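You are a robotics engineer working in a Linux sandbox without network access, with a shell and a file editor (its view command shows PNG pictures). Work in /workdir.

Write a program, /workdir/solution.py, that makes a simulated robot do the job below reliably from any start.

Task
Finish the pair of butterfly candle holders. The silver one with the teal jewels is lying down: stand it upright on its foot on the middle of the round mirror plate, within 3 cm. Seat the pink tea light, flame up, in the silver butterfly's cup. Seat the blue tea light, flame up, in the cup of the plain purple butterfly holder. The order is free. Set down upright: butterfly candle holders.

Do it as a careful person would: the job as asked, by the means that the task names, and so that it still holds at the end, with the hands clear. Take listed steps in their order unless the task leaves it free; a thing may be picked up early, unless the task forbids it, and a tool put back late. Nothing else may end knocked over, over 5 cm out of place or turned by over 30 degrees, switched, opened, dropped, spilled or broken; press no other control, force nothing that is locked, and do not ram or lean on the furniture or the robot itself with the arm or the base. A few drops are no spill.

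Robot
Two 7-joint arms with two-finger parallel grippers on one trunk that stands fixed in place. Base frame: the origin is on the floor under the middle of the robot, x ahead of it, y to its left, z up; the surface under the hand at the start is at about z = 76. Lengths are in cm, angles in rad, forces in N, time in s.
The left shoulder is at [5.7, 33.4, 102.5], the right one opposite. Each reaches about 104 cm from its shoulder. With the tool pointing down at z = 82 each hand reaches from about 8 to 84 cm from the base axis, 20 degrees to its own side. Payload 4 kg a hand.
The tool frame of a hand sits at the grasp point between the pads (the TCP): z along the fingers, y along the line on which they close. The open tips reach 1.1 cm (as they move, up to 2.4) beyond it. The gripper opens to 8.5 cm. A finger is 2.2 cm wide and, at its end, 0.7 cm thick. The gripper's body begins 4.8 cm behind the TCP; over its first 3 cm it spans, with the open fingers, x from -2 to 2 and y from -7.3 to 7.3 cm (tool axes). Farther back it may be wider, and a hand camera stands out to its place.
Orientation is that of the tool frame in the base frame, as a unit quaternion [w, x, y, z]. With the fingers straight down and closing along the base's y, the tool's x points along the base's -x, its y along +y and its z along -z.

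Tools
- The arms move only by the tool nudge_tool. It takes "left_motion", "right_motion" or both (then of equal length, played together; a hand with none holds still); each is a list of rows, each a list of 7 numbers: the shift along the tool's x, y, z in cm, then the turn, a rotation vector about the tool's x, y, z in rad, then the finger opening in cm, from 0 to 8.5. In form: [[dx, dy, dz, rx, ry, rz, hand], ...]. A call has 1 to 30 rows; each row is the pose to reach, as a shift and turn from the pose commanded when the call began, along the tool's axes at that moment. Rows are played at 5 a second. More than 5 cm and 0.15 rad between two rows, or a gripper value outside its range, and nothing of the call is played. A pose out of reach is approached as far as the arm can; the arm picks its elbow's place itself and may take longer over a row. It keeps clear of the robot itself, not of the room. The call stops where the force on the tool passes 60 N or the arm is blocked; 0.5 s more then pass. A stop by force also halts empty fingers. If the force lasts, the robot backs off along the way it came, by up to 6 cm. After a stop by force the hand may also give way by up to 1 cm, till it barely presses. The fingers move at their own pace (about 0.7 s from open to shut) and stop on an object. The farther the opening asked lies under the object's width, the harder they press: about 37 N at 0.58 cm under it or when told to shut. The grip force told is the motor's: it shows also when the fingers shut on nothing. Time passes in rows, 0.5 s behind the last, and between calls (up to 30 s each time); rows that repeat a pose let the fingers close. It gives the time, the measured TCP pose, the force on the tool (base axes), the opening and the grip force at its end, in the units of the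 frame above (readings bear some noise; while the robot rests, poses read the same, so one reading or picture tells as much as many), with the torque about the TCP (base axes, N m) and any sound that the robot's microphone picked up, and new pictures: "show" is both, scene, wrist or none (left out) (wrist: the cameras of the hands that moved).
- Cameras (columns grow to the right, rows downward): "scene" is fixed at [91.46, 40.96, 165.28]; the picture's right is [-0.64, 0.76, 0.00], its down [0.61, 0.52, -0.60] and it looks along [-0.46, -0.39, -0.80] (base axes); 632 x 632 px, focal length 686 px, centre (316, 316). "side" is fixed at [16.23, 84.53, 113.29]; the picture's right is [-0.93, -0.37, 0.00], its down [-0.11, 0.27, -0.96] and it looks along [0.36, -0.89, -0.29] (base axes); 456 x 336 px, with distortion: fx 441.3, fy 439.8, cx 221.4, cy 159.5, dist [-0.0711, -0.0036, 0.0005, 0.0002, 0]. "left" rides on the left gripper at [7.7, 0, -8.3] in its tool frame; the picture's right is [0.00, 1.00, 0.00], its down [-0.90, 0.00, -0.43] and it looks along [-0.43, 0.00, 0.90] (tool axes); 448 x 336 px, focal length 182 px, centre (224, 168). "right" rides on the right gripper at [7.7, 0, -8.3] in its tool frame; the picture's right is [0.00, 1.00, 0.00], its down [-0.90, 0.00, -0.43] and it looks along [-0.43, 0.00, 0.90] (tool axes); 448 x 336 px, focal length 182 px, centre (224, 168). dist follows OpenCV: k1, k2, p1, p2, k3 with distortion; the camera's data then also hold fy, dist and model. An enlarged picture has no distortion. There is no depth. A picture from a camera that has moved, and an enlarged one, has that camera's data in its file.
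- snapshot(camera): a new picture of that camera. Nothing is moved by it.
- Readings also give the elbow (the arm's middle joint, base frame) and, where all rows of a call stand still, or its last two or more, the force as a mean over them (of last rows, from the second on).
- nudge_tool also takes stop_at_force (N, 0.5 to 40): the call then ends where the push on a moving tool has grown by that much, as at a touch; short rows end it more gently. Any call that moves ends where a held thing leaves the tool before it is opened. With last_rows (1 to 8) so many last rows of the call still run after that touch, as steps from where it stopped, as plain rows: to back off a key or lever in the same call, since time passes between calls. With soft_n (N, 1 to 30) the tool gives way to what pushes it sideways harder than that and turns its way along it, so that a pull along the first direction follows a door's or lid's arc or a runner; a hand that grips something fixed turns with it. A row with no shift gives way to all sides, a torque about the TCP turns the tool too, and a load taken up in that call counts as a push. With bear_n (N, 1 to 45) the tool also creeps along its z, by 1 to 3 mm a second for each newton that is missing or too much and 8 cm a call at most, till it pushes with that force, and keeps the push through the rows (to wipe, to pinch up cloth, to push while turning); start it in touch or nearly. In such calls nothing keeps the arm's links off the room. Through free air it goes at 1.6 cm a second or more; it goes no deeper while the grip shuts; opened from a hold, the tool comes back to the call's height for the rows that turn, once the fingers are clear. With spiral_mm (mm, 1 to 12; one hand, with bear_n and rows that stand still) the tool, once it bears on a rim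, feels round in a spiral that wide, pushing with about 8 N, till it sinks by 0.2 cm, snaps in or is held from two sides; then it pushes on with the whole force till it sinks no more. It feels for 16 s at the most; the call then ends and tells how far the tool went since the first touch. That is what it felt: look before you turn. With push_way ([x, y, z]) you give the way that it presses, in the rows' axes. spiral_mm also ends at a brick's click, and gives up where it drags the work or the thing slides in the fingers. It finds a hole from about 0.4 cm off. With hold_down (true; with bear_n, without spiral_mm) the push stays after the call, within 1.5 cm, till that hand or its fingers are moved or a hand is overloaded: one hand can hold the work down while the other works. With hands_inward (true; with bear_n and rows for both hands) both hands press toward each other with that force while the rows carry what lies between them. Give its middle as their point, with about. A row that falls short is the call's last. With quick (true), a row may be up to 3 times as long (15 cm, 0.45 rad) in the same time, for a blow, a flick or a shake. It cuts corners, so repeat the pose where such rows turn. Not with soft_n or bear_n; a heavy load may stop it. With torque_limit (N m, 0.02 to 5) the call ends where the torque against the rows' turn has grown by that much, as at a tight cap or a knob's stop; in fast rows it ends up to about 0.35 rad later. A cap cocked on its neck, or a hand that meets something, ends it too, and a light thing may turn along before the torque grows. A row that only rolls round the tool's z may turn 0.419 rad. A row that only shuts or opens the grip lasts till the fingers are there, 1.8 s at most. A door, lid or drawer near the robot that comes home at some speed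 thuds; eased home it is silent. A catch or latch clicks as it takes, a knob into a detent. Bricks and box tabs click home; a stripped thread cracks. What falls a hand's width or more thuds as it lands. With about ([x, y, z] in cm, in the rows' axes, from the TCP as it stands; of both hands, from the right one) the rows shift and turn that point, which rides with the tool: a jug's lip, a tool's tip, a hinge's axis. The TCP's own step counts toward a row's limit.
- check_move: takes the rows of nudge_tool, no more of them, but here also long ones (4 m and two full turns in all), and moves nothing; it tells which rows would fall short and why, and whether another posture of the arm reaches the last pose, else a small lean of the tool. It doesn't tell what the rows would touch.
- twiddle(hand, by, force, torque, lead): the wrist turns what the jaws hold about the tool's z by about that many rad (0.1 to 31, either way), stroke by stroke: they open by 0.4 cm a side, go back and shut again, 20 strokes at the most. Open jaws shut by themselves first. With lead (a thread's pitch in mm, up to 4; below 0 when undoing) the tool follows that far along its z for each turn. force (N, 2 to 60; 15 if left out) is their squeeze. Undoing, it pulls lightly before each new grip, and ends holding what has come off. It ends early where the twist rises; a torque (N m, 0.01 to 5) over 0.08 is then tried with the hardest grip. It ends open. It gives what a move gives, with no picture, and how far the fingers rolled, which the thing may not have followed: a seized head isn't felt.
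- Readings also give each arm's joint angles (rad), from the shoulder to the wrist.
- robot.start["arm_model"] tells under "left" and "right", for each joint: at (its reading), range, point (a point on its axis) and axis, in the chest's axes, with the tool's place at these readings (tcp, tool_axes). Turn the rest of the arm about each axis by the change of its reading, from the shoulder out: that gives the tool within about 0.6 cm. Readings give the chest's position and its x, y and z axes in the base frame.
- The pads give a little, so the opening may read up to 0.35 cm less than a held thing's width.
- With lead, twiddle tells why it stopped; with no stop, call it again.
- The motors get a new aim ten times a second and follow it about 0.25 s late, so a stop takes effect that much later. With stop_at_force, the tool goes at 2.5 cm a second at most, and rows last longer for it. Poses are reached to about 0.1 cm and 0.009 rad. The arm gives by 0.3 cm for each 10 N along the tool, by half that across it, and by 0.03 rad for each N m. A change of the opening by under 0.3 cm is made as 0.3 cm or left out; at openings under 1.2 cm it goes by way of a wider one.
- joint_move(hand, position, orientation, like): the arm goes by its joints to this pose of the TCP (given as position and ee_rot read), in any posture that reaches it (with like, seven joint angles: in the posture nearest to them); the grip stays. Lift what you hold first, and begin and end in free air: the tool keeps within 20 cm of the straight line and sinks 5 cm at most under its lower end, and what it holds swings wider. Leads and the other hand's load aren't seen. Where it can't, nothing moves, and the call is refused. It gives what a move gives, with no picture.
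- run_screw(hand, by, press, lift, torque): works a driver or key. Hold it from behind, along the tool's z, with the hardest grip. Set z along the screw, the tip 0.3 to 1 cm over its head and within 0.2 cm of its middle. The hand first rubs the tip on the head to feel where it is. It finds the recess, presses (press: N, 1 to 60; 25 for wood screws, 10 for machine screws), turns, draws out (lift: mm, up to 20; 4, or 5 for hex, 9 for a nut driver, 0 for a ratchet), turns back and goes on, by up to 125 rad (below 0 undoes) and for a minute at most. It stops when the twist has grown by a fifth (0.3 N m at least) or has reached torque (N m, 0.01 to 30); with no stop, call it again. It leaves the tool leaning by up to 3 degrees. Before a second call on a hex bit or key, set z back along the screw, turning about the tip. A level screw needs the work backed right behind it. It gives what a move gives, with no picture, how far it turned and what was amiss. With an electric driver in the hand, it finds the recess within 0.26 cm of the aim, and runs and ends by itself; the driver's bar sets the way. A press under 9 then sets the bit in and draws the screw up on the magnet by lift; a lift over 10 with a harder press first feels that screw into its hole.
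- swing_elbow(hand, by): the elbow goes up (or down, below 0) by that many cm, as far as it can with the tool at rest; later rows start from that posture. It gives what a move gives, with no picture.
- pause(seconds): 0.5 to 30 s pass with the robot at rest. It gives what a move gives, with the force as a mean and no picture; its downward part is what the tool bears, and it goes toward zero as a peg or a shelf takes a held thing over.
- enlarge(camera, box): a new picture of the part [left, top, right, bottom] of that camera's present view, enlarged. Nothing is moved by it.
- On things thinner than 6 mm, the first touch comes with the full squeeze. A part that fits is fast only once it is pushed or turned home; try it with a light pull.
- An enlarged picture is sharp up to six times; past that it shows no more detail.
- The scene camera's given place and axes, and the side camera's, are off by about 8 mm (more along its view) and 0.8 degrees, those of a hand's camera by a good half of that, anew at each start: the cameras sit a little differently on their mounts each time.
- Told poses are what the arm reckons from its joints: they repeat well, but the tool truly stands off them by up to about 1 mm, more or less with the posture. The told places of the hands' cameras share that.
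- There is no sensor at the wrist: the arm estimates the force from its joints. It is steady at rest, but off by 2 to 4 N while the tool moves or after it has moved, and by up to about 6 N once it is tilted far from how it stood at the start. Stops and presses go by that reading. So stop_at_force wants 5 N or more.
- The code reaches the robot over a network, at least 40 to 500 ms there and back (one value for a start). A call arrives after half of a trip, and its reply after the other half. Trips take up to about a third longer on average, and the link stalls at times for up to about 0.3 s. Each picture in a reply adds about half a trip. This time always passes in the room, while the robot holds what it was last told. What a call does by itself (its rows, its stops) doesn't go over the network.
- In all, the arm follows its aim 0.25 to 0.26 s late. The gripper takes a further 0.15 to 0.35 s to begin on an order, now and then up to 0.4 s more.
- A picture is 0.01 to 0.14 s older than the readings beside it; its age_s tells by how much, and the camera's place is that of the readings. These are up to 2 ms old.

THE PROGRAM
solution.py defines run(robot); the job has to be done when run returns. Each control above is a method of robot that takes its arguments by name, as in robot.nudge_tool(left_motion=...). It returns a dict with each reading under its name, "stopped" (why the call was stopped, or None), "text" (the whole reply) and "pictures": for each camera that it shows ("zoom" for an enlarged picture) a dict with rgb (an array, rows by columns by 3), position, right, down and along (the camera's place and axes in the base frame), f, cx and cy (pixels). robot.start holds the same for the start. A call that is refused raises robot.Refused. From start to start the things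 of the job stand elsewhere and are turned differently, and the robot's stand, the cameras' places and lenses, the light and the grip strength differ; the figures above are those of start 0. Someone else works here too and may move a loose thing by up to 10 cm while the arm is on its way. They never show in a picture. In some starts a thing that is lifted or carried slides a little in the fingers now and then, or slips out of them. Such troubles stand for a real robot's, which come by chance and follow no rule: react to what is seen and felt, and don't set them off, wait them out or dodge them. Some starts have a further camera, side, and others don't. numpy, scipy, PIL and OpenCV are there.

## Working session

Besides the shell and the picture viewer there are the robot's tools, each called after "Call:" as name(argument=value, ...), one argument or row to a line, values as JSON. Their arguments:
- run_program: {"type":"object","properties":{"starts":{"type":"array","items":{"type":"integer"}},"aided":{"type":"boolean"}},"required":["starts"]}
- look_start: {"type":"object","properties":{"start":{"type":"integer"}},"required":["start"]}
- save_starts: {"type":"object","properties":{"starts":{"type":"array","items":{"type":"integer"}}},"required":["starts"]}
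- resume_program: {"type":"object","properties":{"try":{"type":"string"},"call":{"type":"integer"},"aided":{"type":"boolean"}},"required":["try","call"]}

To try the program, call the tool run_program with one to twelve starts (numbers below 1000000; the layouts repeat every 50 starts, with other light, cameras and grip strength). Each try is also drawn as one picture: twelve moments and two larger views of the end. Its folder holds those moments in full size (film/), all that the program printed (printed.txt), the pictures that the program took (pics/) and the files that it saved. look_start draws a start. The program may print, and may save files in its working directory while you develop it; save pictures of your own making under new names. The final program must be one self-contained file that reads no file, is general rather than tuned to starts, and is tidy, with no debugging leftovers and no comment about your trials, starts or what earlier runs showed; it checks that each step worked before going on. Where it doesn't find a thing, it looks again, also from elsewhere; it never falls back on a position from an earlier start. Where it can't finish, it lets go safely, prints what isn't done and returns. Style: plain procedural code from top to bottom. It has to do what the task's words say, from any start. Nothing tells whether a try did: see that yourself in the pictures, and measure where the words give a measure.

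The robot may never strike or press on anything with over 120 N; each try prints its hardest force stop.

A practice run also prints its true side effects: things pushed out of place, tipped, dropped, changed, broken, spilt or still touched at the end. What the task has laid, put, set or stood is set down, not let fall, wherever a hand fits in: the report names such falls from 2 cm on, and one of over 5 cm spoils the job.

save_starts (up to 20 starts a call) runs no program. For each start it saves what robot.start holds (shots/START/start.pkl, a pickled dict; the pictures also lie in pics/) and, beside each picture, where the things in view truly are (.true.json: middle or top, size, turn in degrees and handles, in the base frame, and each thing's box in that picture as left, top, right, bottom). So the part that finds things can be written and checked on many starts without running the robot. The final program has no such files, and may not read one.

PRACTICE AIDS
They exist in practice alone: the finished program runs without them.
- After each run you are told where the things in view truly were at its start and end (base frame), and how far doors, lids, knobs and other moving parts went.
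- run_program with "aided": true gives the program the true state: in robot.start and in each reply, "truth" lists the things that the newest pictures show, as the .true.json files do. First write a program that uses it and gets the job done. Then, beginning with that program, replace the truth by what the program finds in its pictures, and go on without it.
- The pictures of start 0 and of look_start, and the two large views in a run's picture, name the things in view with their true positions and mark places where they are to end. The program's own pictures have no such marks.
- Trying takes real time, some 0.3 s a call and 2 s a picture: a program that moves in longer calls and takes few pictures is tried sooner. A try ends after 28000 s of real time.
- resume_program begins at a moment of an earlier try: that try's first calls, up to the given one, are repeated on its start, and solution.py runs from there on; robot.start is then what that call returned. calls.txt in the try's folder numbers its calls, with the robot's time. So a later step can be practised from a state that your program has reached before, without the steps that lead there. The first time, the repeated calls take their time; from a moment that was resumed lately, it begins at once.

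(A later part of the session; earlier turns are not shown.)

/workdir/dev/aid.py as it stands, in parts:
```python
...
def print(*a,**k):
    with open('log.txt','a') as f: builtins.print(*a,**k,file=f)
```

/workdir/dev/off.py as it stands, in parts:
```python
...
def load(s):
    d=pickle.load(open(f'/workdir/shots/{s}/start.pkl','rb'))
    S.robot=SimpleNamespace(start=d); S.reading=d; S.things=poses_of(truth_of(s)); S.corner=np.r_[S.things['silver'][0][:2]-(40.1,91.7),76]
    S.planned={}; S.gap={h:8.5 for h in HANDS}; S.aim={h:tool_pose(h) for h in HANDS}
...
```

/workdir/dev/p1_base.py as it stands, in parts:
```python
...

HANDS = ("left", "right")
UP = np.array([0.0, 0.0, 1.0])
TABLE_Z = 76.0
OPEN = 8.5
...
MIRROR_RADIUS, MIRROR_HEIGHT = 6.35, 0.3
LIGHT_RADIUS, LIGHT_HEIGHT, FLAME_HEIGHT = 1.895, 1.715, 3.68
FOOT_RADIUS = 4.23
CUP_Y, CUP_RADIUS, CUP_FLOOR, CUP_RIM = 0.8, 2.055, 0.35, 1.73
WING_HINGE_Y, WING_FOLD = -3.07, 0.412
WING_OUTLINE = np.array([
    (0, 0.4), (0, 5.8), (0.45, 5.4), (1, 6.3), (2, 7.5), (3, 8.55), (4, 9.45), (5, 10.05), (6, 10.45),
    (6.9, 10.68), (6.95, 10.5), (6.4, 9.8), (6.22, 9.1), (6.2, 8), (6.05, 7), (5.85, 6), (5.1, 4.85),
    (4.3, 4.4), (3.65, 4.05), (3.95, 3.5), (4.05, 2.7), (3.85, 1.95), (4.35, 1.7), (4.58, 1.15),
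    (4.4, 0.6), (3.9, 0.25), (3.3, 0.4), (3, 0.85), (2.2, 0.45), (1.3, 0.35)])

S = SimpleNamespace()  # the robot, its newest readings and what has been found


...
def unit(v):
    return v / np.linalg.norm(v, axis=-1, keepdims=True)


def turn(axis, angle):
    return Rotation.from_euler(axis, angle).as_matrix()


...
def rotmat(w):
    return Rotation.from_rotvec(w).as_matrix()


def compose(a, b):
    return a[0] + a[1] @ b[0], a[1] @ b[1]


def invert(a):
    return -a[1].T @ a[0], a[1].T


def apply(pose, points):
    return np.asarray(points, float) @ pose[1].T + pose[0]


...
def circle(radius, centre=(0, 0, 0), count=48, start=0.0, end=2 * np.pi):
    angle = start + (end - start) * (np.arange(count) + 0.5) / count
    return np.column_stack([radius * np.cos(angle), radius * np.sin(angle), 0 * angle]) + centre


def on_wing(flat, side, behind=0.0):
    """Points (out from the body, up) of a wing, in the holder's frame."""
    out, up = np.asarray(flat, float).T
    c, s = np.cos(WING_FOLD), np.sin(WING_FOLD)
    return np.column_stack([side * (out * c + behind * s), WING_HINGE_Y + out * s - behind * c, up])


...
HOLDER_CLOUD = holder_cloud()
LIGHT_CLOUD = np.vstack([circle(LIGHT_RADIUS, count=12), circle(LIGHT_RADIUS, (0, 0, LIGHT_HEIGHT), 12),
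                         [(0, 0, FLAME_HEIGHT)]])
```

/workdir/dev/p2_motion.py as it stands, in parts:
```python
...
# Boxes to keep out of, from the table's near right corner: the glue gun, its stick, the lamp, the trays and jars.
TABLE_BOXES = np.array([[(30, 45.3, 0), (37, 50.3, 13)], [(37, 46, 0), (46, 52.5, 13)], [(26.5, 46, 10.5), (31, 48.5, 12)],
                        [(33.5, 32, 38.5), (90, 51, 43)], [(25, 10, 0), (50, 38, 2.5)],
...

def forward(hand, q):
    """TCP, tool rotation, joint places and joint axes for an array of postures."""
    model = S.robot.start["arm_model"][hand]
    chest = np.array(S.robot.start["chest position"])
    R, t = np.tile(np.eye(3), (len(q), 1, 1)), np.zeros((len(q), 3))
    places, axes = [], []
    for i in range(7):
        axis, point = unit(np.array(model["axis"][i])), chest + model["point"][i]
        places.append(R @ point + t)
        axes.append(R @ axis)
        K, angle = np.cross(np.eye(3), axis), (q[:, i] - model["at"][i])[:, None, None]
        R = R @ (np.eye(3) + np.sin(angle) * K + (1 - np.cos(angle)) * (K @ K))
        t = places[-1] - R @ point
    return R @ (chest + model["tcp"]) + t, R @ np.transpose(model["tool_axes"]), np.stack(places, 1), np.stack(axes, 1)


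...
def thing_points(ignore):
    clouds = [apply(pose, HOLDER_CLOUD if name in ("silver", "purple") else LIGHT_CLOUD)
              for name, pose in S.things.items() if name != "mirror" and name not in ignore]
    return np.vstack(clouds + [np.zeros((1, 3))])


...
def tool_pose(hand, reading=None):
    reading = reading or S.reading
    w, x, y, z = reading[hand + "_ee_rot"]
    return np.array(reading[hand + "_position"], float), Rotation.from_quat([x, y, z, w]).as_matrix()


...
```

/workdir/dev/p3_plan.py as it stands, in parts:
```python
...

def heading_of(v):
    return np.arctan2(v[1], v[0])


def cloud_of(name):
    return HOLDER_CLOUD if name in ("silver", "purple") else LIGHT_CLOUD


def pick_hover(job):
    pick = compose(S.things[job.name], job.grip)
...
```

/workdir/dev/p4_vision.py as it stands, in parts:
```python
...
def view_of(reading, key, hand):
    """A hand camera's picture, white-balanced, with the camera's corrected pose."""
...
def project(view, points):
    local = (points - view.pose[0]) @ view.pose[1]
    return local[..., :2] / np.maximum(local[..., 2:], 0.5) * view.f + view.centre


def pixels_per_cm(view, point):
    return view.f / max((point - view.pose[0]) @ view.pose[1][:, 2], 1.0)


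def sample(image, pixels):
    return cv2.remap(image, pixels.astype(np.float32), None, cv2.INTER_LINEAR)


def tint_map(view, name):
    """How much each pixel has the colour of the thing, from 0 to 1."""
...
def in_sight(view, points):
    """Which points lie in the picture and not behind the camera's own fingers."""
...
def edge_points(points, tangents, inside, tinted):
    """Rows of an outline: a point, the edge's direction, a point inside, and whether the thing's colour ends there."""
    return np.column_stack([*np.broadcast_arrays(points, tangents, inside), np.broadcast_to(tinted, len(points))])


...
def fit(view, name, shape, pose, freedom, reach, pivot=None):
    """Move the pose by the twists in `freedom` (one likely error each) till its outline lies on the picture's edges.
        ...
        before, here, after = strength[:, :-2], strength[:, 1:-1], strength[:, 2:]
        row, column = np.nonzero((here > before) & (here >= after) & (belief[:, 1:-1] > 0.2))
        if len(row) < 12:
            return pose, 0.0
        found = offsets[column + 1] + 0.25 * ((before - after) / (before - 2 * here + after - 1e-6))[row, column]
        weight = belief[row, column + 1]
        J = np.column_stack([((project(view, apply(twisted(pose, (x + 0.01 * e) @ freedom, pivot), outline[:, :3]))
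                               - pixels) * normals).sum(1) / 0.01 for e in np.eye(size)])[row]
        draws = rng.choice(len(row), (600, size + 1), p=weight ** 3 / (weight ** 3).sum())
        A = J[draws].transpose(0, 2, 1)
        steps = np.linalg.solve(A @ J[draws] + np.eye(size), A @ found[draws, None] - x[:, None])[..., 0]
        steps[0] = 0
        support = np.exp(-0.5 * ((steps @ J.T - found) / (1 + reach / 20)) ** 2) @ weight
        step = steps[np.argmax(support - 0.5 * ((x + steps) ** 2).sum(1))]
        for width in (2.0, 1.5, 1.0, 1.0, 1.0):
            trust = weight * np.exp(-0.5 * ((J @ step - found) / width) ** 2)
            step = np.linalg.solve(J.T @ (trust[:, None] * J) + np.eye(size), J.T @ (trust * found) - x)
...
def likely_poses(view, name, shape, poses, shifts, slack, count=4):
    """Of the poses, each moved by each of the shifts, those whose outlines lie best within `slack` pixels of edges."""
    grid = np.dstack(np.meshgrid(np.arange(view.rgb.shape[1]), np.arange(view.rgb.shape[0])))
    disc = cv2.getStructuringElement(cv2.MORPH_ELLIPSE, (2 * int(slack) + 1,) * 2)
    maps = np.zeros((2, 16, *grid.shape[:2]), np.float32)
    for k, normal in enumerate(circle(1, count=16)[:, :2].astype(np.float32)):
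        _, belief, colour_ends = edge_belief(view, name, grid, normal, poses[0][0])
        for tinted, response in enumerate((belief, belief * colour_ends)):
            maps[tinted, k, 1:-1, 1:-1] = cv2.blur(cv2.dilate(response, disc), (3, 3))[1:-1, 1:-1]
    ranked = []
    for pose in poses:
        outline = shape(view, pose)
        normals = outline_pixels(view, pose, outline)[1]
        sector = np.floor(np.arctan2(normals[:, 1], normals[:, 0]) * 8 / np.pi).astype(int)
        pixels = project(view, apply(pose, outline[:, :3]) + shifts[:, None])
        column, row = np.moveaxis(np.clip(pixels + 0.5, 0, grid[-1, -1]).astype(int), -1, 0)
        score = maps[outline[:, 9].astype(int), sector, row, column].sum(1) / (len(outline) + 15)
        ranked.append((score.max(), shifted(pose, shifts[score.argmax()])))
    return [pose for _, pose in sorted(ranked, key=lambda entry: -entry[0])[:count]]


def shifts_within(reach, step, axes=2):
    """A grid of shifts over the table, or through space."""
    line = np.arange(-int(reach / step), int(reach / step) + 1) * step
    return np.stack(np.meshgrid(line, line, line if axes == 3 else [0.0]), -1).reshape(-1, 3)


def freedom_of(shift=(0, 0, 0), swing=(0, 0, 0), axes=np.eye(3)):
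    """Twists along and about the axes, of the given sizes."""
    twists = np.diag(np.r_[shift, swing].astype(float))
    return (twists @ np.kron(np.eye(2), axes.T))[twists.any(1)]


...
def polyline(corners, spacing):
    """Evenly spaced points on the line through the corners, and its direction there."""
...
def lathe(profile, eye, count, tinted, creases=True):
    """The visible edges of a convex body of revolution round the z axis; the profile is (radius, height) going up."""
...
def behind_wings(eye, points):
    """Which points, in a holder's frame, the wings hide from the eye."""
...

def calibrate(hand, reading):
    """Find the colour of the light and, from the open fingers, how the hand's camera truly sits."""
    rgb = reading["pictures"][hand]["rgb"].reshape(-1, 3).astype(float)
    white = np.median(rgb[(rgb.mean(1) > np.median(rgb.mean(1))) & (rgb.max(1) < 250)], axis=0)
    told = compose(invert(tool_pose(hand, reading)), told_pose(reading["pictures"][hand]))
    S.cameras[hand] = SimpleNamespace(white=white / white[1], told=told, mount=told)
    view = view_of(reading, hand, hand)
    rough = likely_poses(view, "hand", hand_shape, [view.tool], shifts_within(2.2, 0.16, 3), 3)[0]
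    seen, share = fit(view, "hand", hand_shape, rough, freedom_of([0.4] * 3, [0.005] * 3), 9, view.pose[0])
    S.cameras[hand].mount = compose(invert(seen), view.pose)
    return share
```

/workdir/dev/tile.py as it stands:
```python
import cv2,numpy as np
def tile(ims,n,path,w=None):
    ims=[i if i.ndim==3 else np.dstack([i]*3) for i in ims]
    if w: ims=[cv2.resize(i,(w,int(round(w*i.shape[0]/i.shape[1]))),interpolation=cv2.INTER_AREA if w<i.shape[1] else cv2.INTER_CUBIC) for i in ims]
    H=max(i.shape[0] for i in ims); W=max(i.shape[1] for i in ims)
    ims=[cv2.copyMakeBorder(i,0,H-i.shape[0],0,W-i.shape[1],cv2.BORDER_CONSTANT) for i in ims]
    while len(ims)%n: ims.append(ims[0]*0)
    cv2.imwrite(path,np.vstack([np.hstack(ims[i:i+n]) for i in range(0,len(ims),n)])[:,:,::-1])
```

View /workdir/dev/a.png

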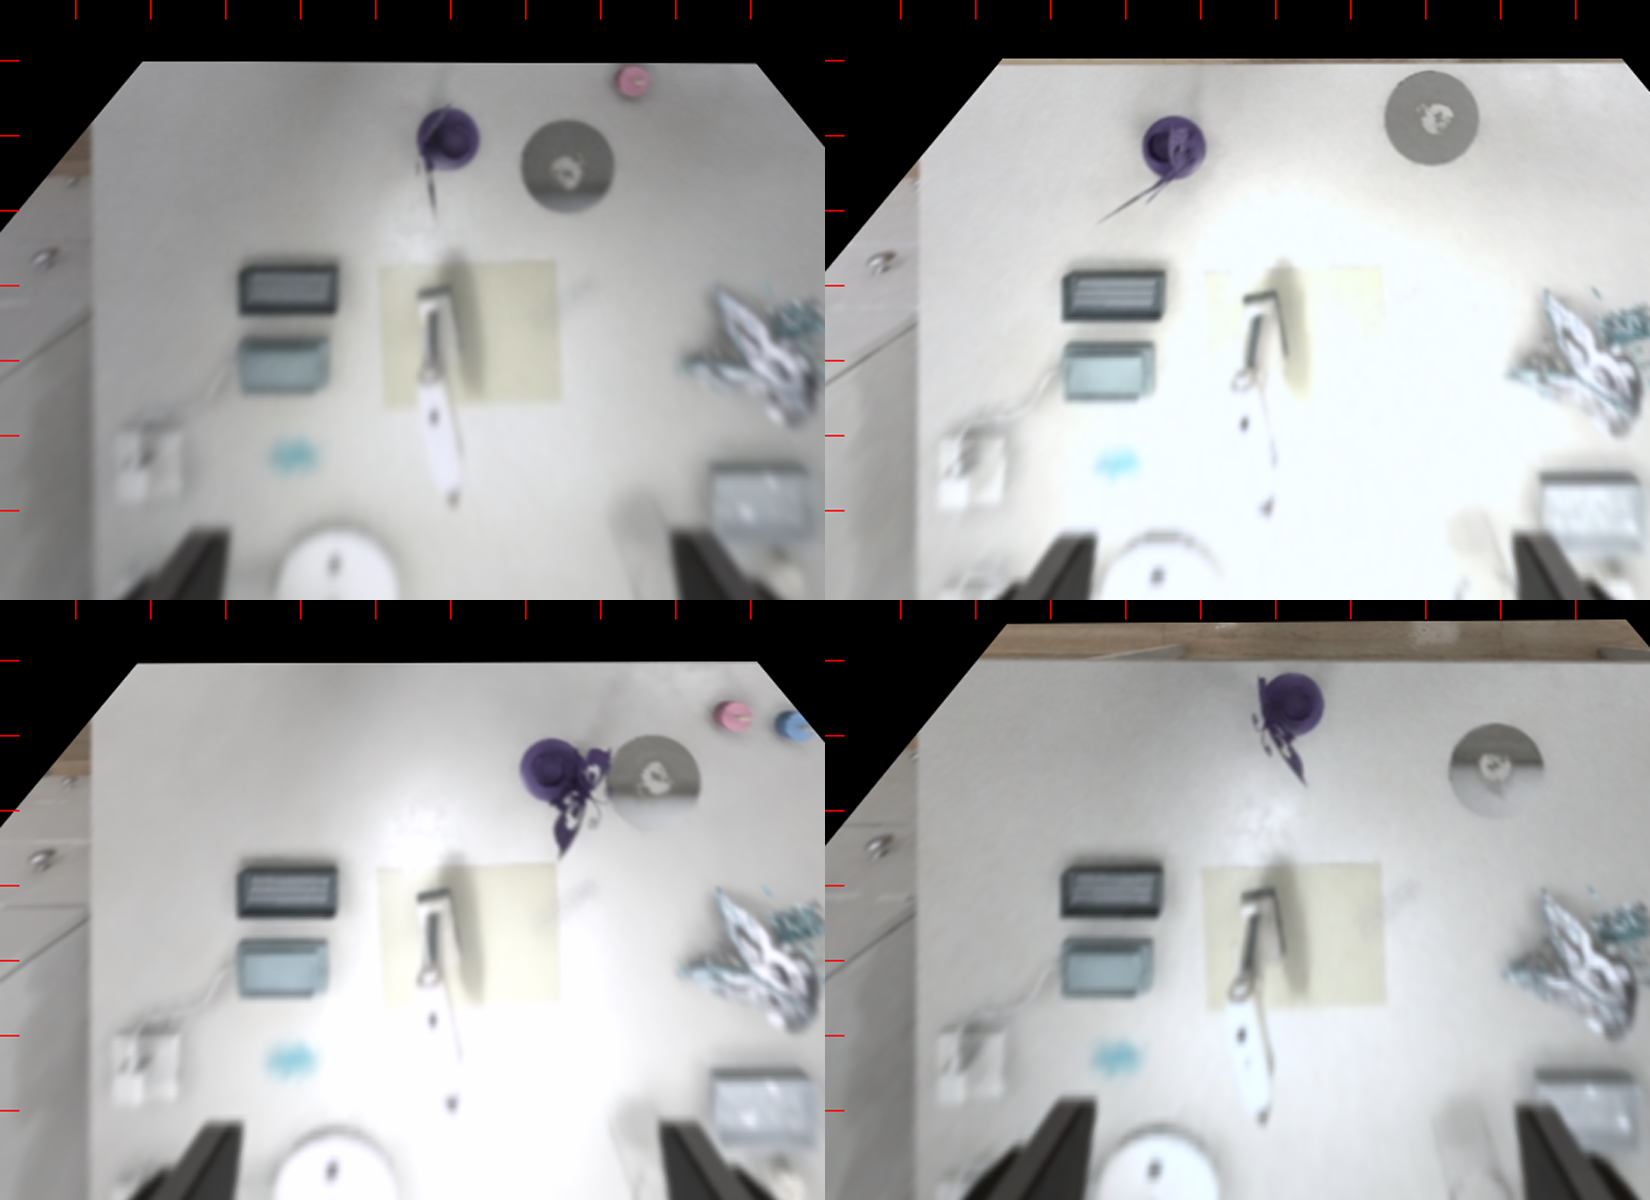

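```bash
cd /workdir/dev; python3 - <<'EOF'
import re
s=open('p1_base.py').read()
s=s.replace('''HANDS = ("left", "right")
''','''HANDS = ("left", "right")
HOLDERS, LIGHTS = ("purple", "silver"), ("blue", "pink")
''')
s=s.replace('''
S = SimpleNamespace()''','''WING_JEWELS = np.array([
    (0.97, 6.06), (1.4, 6.53), (1.8, 7.01), (2.25, 7.5), (2.63, 7.97), (3.09, 8.44), (3.54, 8.87), (3.97, 9.25),
    (4.51, 9.6), (5.04, 9.83), (5.57, 10.09), (6.11, 10.29), (6.67, 10.5), (5.76, 8.82), (5.31, 8.47),
    (4.78, 8.16), (4.27, 7.87), (5.61, 6.81), (5.08, 6.6), (4.53, 6.36), (3.95, 6.24)])

S = SimpleNamespace()''')
s+='''JEWELS = np.vstack([on_wing(WING_JEWELS, 1, 0.08), on_wing(WING_JEWELS, -1, 0.08),
                    [(0, -3.26, 0.7 + 0.559 * i) for i in range(10)]])


def cloud_of(name):
    return HOLDER_CLOUD if name in HOLDERS else LIGHT_CLOUD


def middle_of(name, pose):
    return apply(pose, (0, -1.3, 4.8) if name in HOLDERS else (0, 0, 1.2) if name in LIGHTS else (0, 0, 0))


def heading_of(v):
    return np.arctan2(v[1], v[0])


def tilt_of(pose):
    return np.arccos(np.clip(pose[1][2, 2], -1, 1))


def cup_of(holder):
    """The middle of the floor of the cup of a holder at this pose."""
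    return apply(holder, (0, CUP_Y, CUP_FLOOR))
'''
open('p1_base.py','w').write(s)
s=open('p2_motion.py').read()
a=s.index('TABLE_BOXES = '); b=s.index('\n\ndef forward')
s=s[:a]+'''TABLE_BOXES = np.array([[(30, 43.1, 0), (37, 48.1, 13)], [(37, 43.8, 0), (46, 50.3, 13)],
                        [(26.5, 43.8, 10.5), (31, 46.3, 12)], [(33.5, 29.8, 38.5), (90, 48.8, 43)],
                        [(25, 8, 0), (50, 36, 2.5)], [(52, 0, 0), (90, 160, 16)]], float)
'''+s[b:]
s=s.replace('''    clouds = [apply(pose, HOLDER_CLOUD if name in ("silver", "purple") else LIGHT_CLOUD)
              for name, pose in S.things.items() if name != "mirror" and name not in ignore]
''','''    clouds = [apply(pose, cloud_of(name)) for name, pose in S.things.items() if name not in ("mirror", *ignore)]
''')
open('p2_motion.py','w').write(s)
s=open('off.py').read().replace("(40.1,91.7)","(40.1,89.5)"); open('off.py','w').write(s)
s=open('p4_vision.py').read()
a=s.index('def calibrate(')
cal=s[a:]; s=s[:a]
s=s.replace('''        outline = shape(view, pose)
        normals = outline_pixels''','''        outline = shape(view, pose)
        outline = outline[np.random.default_rng(0).permutation(len(outline))[:160]]
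        normals = outline_pixels''')
s=s.replace("draws = rng.choice(len(row), (600, size + 1),","draws = rng.choice(len(row), (600, min(size + 1, 5)),")
s+='''def table_shape(view, pose):
    """From the table's near right corner: its two edges, the dark tray and the glue gun's mat."""
    lines = [[(0, 110), (0, 0), (60, 0)], [(27.3, 32.5), (27.3, 19.8), (33.9, 19.8), (33.9, 32.5), (27.3, 32.5)],
             [(46.2, 38.8), (27.5, 38.1), (26.8, 61.8), (45.3, 62.5)]]
    outline = np.vstack([edge_points(*polyline(np.pad(line, ((0, 0), (0, 1))), 1.3), UP, False) for line in lines])
    return outline[in_sight(view, apply(pose, outline[:, :3]))]


def light_outline(eye):
    body = [(0, 0.03), (LIGHT_RADIUS, 0.03), (LIGHT_RADIUS, 1.6), (1.79, LIGHT_HEIGHT), (0, LIGHT_HEIGHT)]
    flame = [(0.2, 2.05), (0.427, 2.377), (0.3, 3.0), (0.05, FLAME_HEIGHT), (0, FLAME_HEIGHT)]
    body, flame = lathe(body, eye, 60, True), lathe(flame, eye, 20, False, False)
    share = (LIGHT_HEIGHT - eye[2]) / (flame[:, 2] - eye[2])
    under = np.linalg.norm(eye[:2] + share[:, None] * (flame[:, :2] - eye[:2]), axis=1) < LIGHT_RADIUS
    return np.vstack([body, flame[(flame[:, 2] < 3.5) & ~(under & (eye[2] < LIGHT_HEIGHT))]])


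def holder_outline(name, eye):
    ring, cup, tinted = circle(1, count=72), np.array([0, CUP_Y, CUP_RIM]), name == "purple"
    flat, along = polyline(WING_OUTLINE[2:-1], 0.35)
    parts = [edge_points(FOOT_RADIUS * ring + 0.04 * UP, np.cross(UP, ring), 0 * UP, tinted)]
    if eye[2] > CUP_RIM + 0.3 * np.hypot(*eye[:2]):
        parts.append(edge_points(cup + CUP_RADIUS * ring, np.cross(UP, ring), cup, False))
    for side in (1, -1):
        points = on_wing(flat, side)
        parts.append(edge_points(points, on_wing(flat + along, side) - points,
                                 on_wing(flat + 0.3 * along[:, ::-1] * (1, -1), side), tinted))
    if name == "silver":
        facing = (eye - JEWELS) * np.column_stack([np.sign(JEWELS[:, 0]) * np.tan(WING_FOLD), -np.ones(len(JEWELS)), 0 * JEWELS[:, 2]])
        jewels = JEWELS[facing.sum(1) > 0]
        across = unit(np.cross(jewels - eye, (0.3, 0.2, 1)))
        upward = unit(np.cross(jewels - eye, across))
        parts += [edge_points(jewels + 0.2 * (c * across + s * upward), c * upward - s * across, jewels, True)
                  for c, s, _ in circle(1, count=4)]
    return np.vstack(parts)


def shape_of(name):
    """The function that gives what a view shows of the thing's outline at a pose."""
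    def shape(view, pose):
        eye = apply(invert(pose), view.pose[0])
        if name == "mirror":
            ring = circle(1, count=90)
            outline = edge_points(MIRROR_RADIUS * ring + MIRROR_HEIGHT * UP, np.cross(UP, ring), MIRROR_HEIGHT * UP, False)
        else:
            outline = light_outline(eye) if name in LIGHTS else holder_outline(name, eye)
        points = apply(pose, outline[:, :3])
        seen = in_sight(view, points)
        for other, place in {**S.things, name: pose}.items():
            if other in HOLDERS and np.linalg.norm(place[0] - pose[0]) < 25:
                local = apply(invert(place), points)
                own_jewel = (other == name == "silver") & (outline[:, 9] > 0)
                seen &= own_jewel | ~behind_wings(apply(invert(place), view.pose[0]), local)
                if name in LIGHTS:
                    seen &= (np.hypot(local[:, 0], local[:, 1] - CUP_Y) > CUP_RADIUS + 0.3) | (local[:, 2] > CUP_RIM)
            elif other == S.held and name not in LIGHTS:
                seen &= sample(tint_map(view, other), project(view, points)[None])[0] < 0.5
        return outline[seen]
    return shape
'''
open('p4_vision.py','w').write(s)
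open('p5_find.py','w').write('''

# ---------------------------------------------------------------- finding the things

# The share of a thing's outline that has to be borne out for it to count as seen.
SURE = {"table": 0.25, "mirror": 0.3, "purple": 0.3, "silver": 0.25, "blue": 0.3, "pink": 0.3}
# How a thing can lie on a flat top, as the direction in its own frame that points up.
LIGHT_RESTS = unit(np.array([(0, 0, 1), (-1, 0, 0), (-0.748, 0, -0.664)], float))
HOLDER_RESTS = unit(np.array([(0, 0, 1), (0, -0.9205, -0.3907), (0.42, 0.89, -0.17), (-0.42, 0.89, -0.17)], float))


'''+cal.rstrip()+'''


def snapshot(hand):
    S.reading = S.robot.snapshot(camera=hand)
    return view_of(S.reading, hand, hand)


def close_up(hand, place, radius):
    """An enlarged view of what lies within the radius round the place."""
    whole = S.robot.start["pictures"][hand]
    size = np.array(whole["rgb"].shape[1::-1])
    view = SimpleNamespace(pose=compose(tool_pose(hand), S.cameras[hand].mount), f=whole["f"],
                           centre=np.array([whole["cx"], whole["cy"]]))
    half = size / 2 * np.clip(2 * radius * pixels_per_cm(view, place) / size[1], 1 / 6, 1)
    centre = np.clip(project(view, place), half, size - half)
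    S.reading = S.robot.enlarge(camera=hand, box=np.r_[centre - half, centre + half].round().astype(int).tolist())
    return view_of(S.reading, "zoom", hand)


def rests_of(name):
    return LIGHT_RESTS if name in LIGHTS else HOLDER_RESTS[:1 if name == "mirror" else None]


def resting(name, up, heading, place):
    """The pose of the thing with the direction `up` of its frame pointing up and its middle over the place."""
    R = turn("z", heading) @ rotmat(np.cross(up, UP) / np.sinc(np.arccos(up[2]) / np.pi))
    origin = np.r_[(place - middle_of(name, (np.zeros(3), R)))[:2], TABLE_Z]
    if name == "mirror":
        return origin, R
    if "mirror" in S.things and np.linalg.norm(origin - S.things["mirror"][0]) < MIRROR_RADIUS - 1:
        origin[2] += MIRROR_HEIGHT
    for holder in HOLDERS if name in LIGHTS else ():
        if holder in S.things and np.linalg.norm((origin - cup_of(S.things[holder]))[:2]) < 1.2:
            origin[2] = cup_of(S.things[holder])[2]
    return origin - (cloud_of(name) @ R[2]).min() * UP, R


def nearest_rest(name, pose):
    """The pose in which the thing would lie flat that is most like this one."""
    if name in LIGHTS:
        up = LIGHT_RESTS[np.abs(np.arccos(LIGHT_RESTS[:, 2]) - tilt_of(pose)).argmin()]
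        return resting(name, up, heading_of(pose[1][:, 2]) * (up[2] < 1), middle_of(name, pose))
    up = rests_of(name)[(rests_of(name) @ pose[1][2]).argmax()]
    spin = pose[1] @ resting(name, up, 0, pose[0])[1].T
    return resting(name, up, np.arctan2(spin[1, 0] - spin[0, 1], spin[0, 0] + spin[1, 1]), middle_of(name, pose))


def refine(view, name, pose, reach):
    """Fit a roughly known pose, as lying flat unless the picture clearly says otherwise; the pose and its share."""
    shape, pivot = shape_of(name), middle_of(name, pose)
    reach = max(reach * pixels_per_cm(view, pivot), 5)
    flat, share = fit(view, name, shape, nearest_rest(name, pose), freedom_of([0.4, 0.4, 0.06], [0.004, 0.004, 0.08]), reach, pivot)
    if name != "mirror" and share < 0.6:
        free, free_share = fit(view, name, shape, pose, freedom_of([0.4] * 3, [0.12] * 3), 1.5 * reach, pivot)
        if free_share > share + 0.1:
            return free, free_share
    return flat, share


def track(view, name, reach):
    """The pose and the share of a thing that should lie within `reach` of where it was last seen."""
    pose, scale = S.things[name], pixels_per_cm(view, S.things[name][0])
    step = max(reach / 12, 1 / scale)
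    rough = likely_poses(view, name, shape_of(name), [pose], shifts_within(reach, step), 1 + step * scale)[0]
    return refine(view, name, rough, 0.3)


def search(view, name, place, reach):
    """The pose and the share of a thing that lies somehow within `reach` of the place."""
    scale, best = pixels_per_cm(view, place), (None, 0.0)
    step = max(reach / 18, 1.5 / scale)
    for up in rests_of(name):
        count = 48 if name in HOLDERS else 1 if up[2] == 1 else 24
        poses = [resting(name, up, 2 * np.pi * k / count, place) for k in range(count)]
        for rough in likely_poses(view, name, shape_of(name), poses, shifts_within(reach, step), 1 + 0.5 * step * scale):
            found = refine(view, name, rough, 0.6)
            best = found if found[1] > best[1] else best
        if best[1] > SURE[name] + 0.15 and name in HOLDERS:
            break
    return best


def on_table(view, pixels, height):
    """Where the pixels' rays meet the level `height` over the table."""
    rays = np.column_stack([(pixels - view.centre) / view.f, np.ones(len(pixels))]) @ view.pose[1].T
    return view.pose[0] + rays * (TABLE_Z + height - view.pose[0][2]) / np.minimum(rays[:, 2:], -0.05)


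def colour_places(view, name):
    """(Liking, place) for the patches of the thing's colour within the arms' reach."""
    height, size = (4.0, 3.0) if name in HOLDERS else (1.5, 1.3)
    grid = np.dstack(np.meshgrid(np.arange(-10, 54, 0.5), np.arange(0, 160, 0.5), [height])) + S.corner
    density = cv2.GaussianBlur(sample(tint_map(view, name), project(view, grid)), (0, 0), 2 * size)
    peaks = (density == ndimage.maximum_filter(density, 15)) & (density > (0.01 if name == "silver" else 0.12))
    around = cv2.GaussianBlur(density, (0, 0), 4 * size)
    return list(zip((density - around)[peaks], grid[peaks]))


def mirror_places(view):
    """(Liking, place) for the circles of the mirror's size."""
    tiles = [(S.corner + (x, y, 0), np.eye(3)) for x in (10, 22, 34) for y in range(30, 130, 12)]
    tiles = [tile for tile in tiles if in_sight(view, tile[0])]
    poses = likely_poses(view, "mirror", shape_of("mirror"), tiles, shifts_within(6.5, 0.3), 1) if tiles else []
    return [(share, pose[0]) for pose, share in (refine(view, "mirror", pose, 0.5) for pose in poses)]


def best_hands(views, place):
    """The hands whose cameras have the place in sight, the nearer one first."""
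    views = [view for view in views if in_sight(view, place + circle(2.0, count=6)).all()]
    return [view.hand for view in sorted(views, key=lambda view: np.linalg.norm(view.pose[0] - place))]


def find(name, views):
    """Look for the thing where it was last seen, then wherever something like it shows; keep its pose if found."""
    radius = {"mirror": 9.0, "purple": 11.0, "silver": 11.0}.get(name, 4.5)
    places = []
    if name in S.things:
        places.append(middle_of(name, S.things[name]))
        for hand in best_hands(views, places[0]):
            pose, share = track(close_up(hand, places[0], radius), name, 1.2)
            if share > SURE[name] + 0.1:
                S.things[name] = pose
                return True
    likely = [entry for view in views for entry in (mirror_places(view) if name == "mirror" else colour_places(view, name))]
    for _, place in sorted(likely, key=lambda entry: -entry[0]):
        if all(np.linalg.norm((place - other)[:2]) > 0.35 * radius for other in places):
            places.append(place)
    best = (None, 0.0)
    for place in places[:6]:
        reach = {"silver": 10.0, "purple": 5.0}.get(name, 2.5)
        for hand in best_hands(views, place):
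            found = search(close_up(hand, place, radius + 0.4 * reach), name, place, reach)
            best = found if found[1] > best[1] else best
            if best[1] > SURE[name] + 0.1:
                S.things[name] = best[0]
                return True
    if best[1] > SURE[name]:
        S.things[name] = best[0]
    return best[1] > SURE[name]


def find_table(view):
    """Find the table's near right corner, which tells where the fixed things on it stand."""
    rough = likely_poses(view, "table", table_shape, [(S.corner, np.eye(3))], shifts_within(18, 0.3), 1)[0]
    pose, share = fit(view, "table", table_shape, rough, freedom_of([1, 1, 0], [0, 0, 0.005]), 5)
    if share > SURE["table"]:
        S.corner = pose[0]
    return share > SURE["table"]
''')
s=open('p3_plan.py').read()
s=s.replace('''def heading_of(v):
    return np.arctan2(v[1], v[0])


def cloud_of(name):
    return HOLDER_CLOUD if name in ("silver", "purple") else LIGHT_CLOUD


''','')
open('p3_plan.py','w').write(s)
EOF
cat > h1.py <<'EOF'
exec(open('off.py').read())
from scipy.spatial import ConvexHull
for nm,C in (('with feelers',HOLDER_CLOUD),('without',np.array([p for p in HOLDER_CLOUD if not (abs(p[1]+3.1)<1e-6 and p[2]>6.5)]))):
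    H=ConvexHull(np.vstack([C,circle(FOOT_RADIUS,count=120)])); print(nm)
    for com in ((0,-1.0,2.2),(0,-1.5,3.2)):
        com=np.array(com); out=[]
        for sx,eq in zip(H.simplices,H.equations):
            a,b,c=H.points[sx]; p=com-eq[:3]*(eq[:3]@com+eq[3]); w=np.linalg.lstsq(np.c_[b-a,c-a],p-a,rcond=None)[0]
            if w.min()>=0 and w.sum()<=1: out.append((-eq[:3]).round(3).tolist())
        print(com,out)
EOF
python3 h1.py
```

```text
with feelers
[ 0.  -1.   2.2] [[0.776, -0.628, 0.051], [-0.776, -0.628, 0.051], [0.0, -0.92, -0.391], [-0.0, 0.993, -0.117], [-0.0, -0.0, 1.0]]
[ 0.  -1.5  3.2] [[0.776, -0.628, 0.051], [-0.776, -0.628, 0.051], [0.0, -0.92, -0.391], [-0.0, 0.993, -0.117], [-0.0, -0.0, 1.0]]
without
[ 0.  -1.   2.2] [[0.776, -0.628, 0.051], [0.051, 0.979, -0.197], [-0.776, -0.628, 0.051], [0.21, 0.955, -0.208], [0.0, 0.981, -0.196], [-0.21, 0.955, -0.208], [-0.051, 0.979, -0.197], [0.0, -0.92, -0.391], [-0.0, -0.0, 1.0]]
[ 0.  -1.5  3.2] [[0.776, -0.628, 0.051], [0.051, 0.979, -0.197], [-0.776, -0.628, 0.051], [0.21, 0.955, -0.208], [0.0, 0.981, -0.196], [-0.21, 0.955, -0.208], [-0.051, 0.979, -0.197], [0.0, -0.92, -0.391], [-0.0, -0.0, 1.0]]
```

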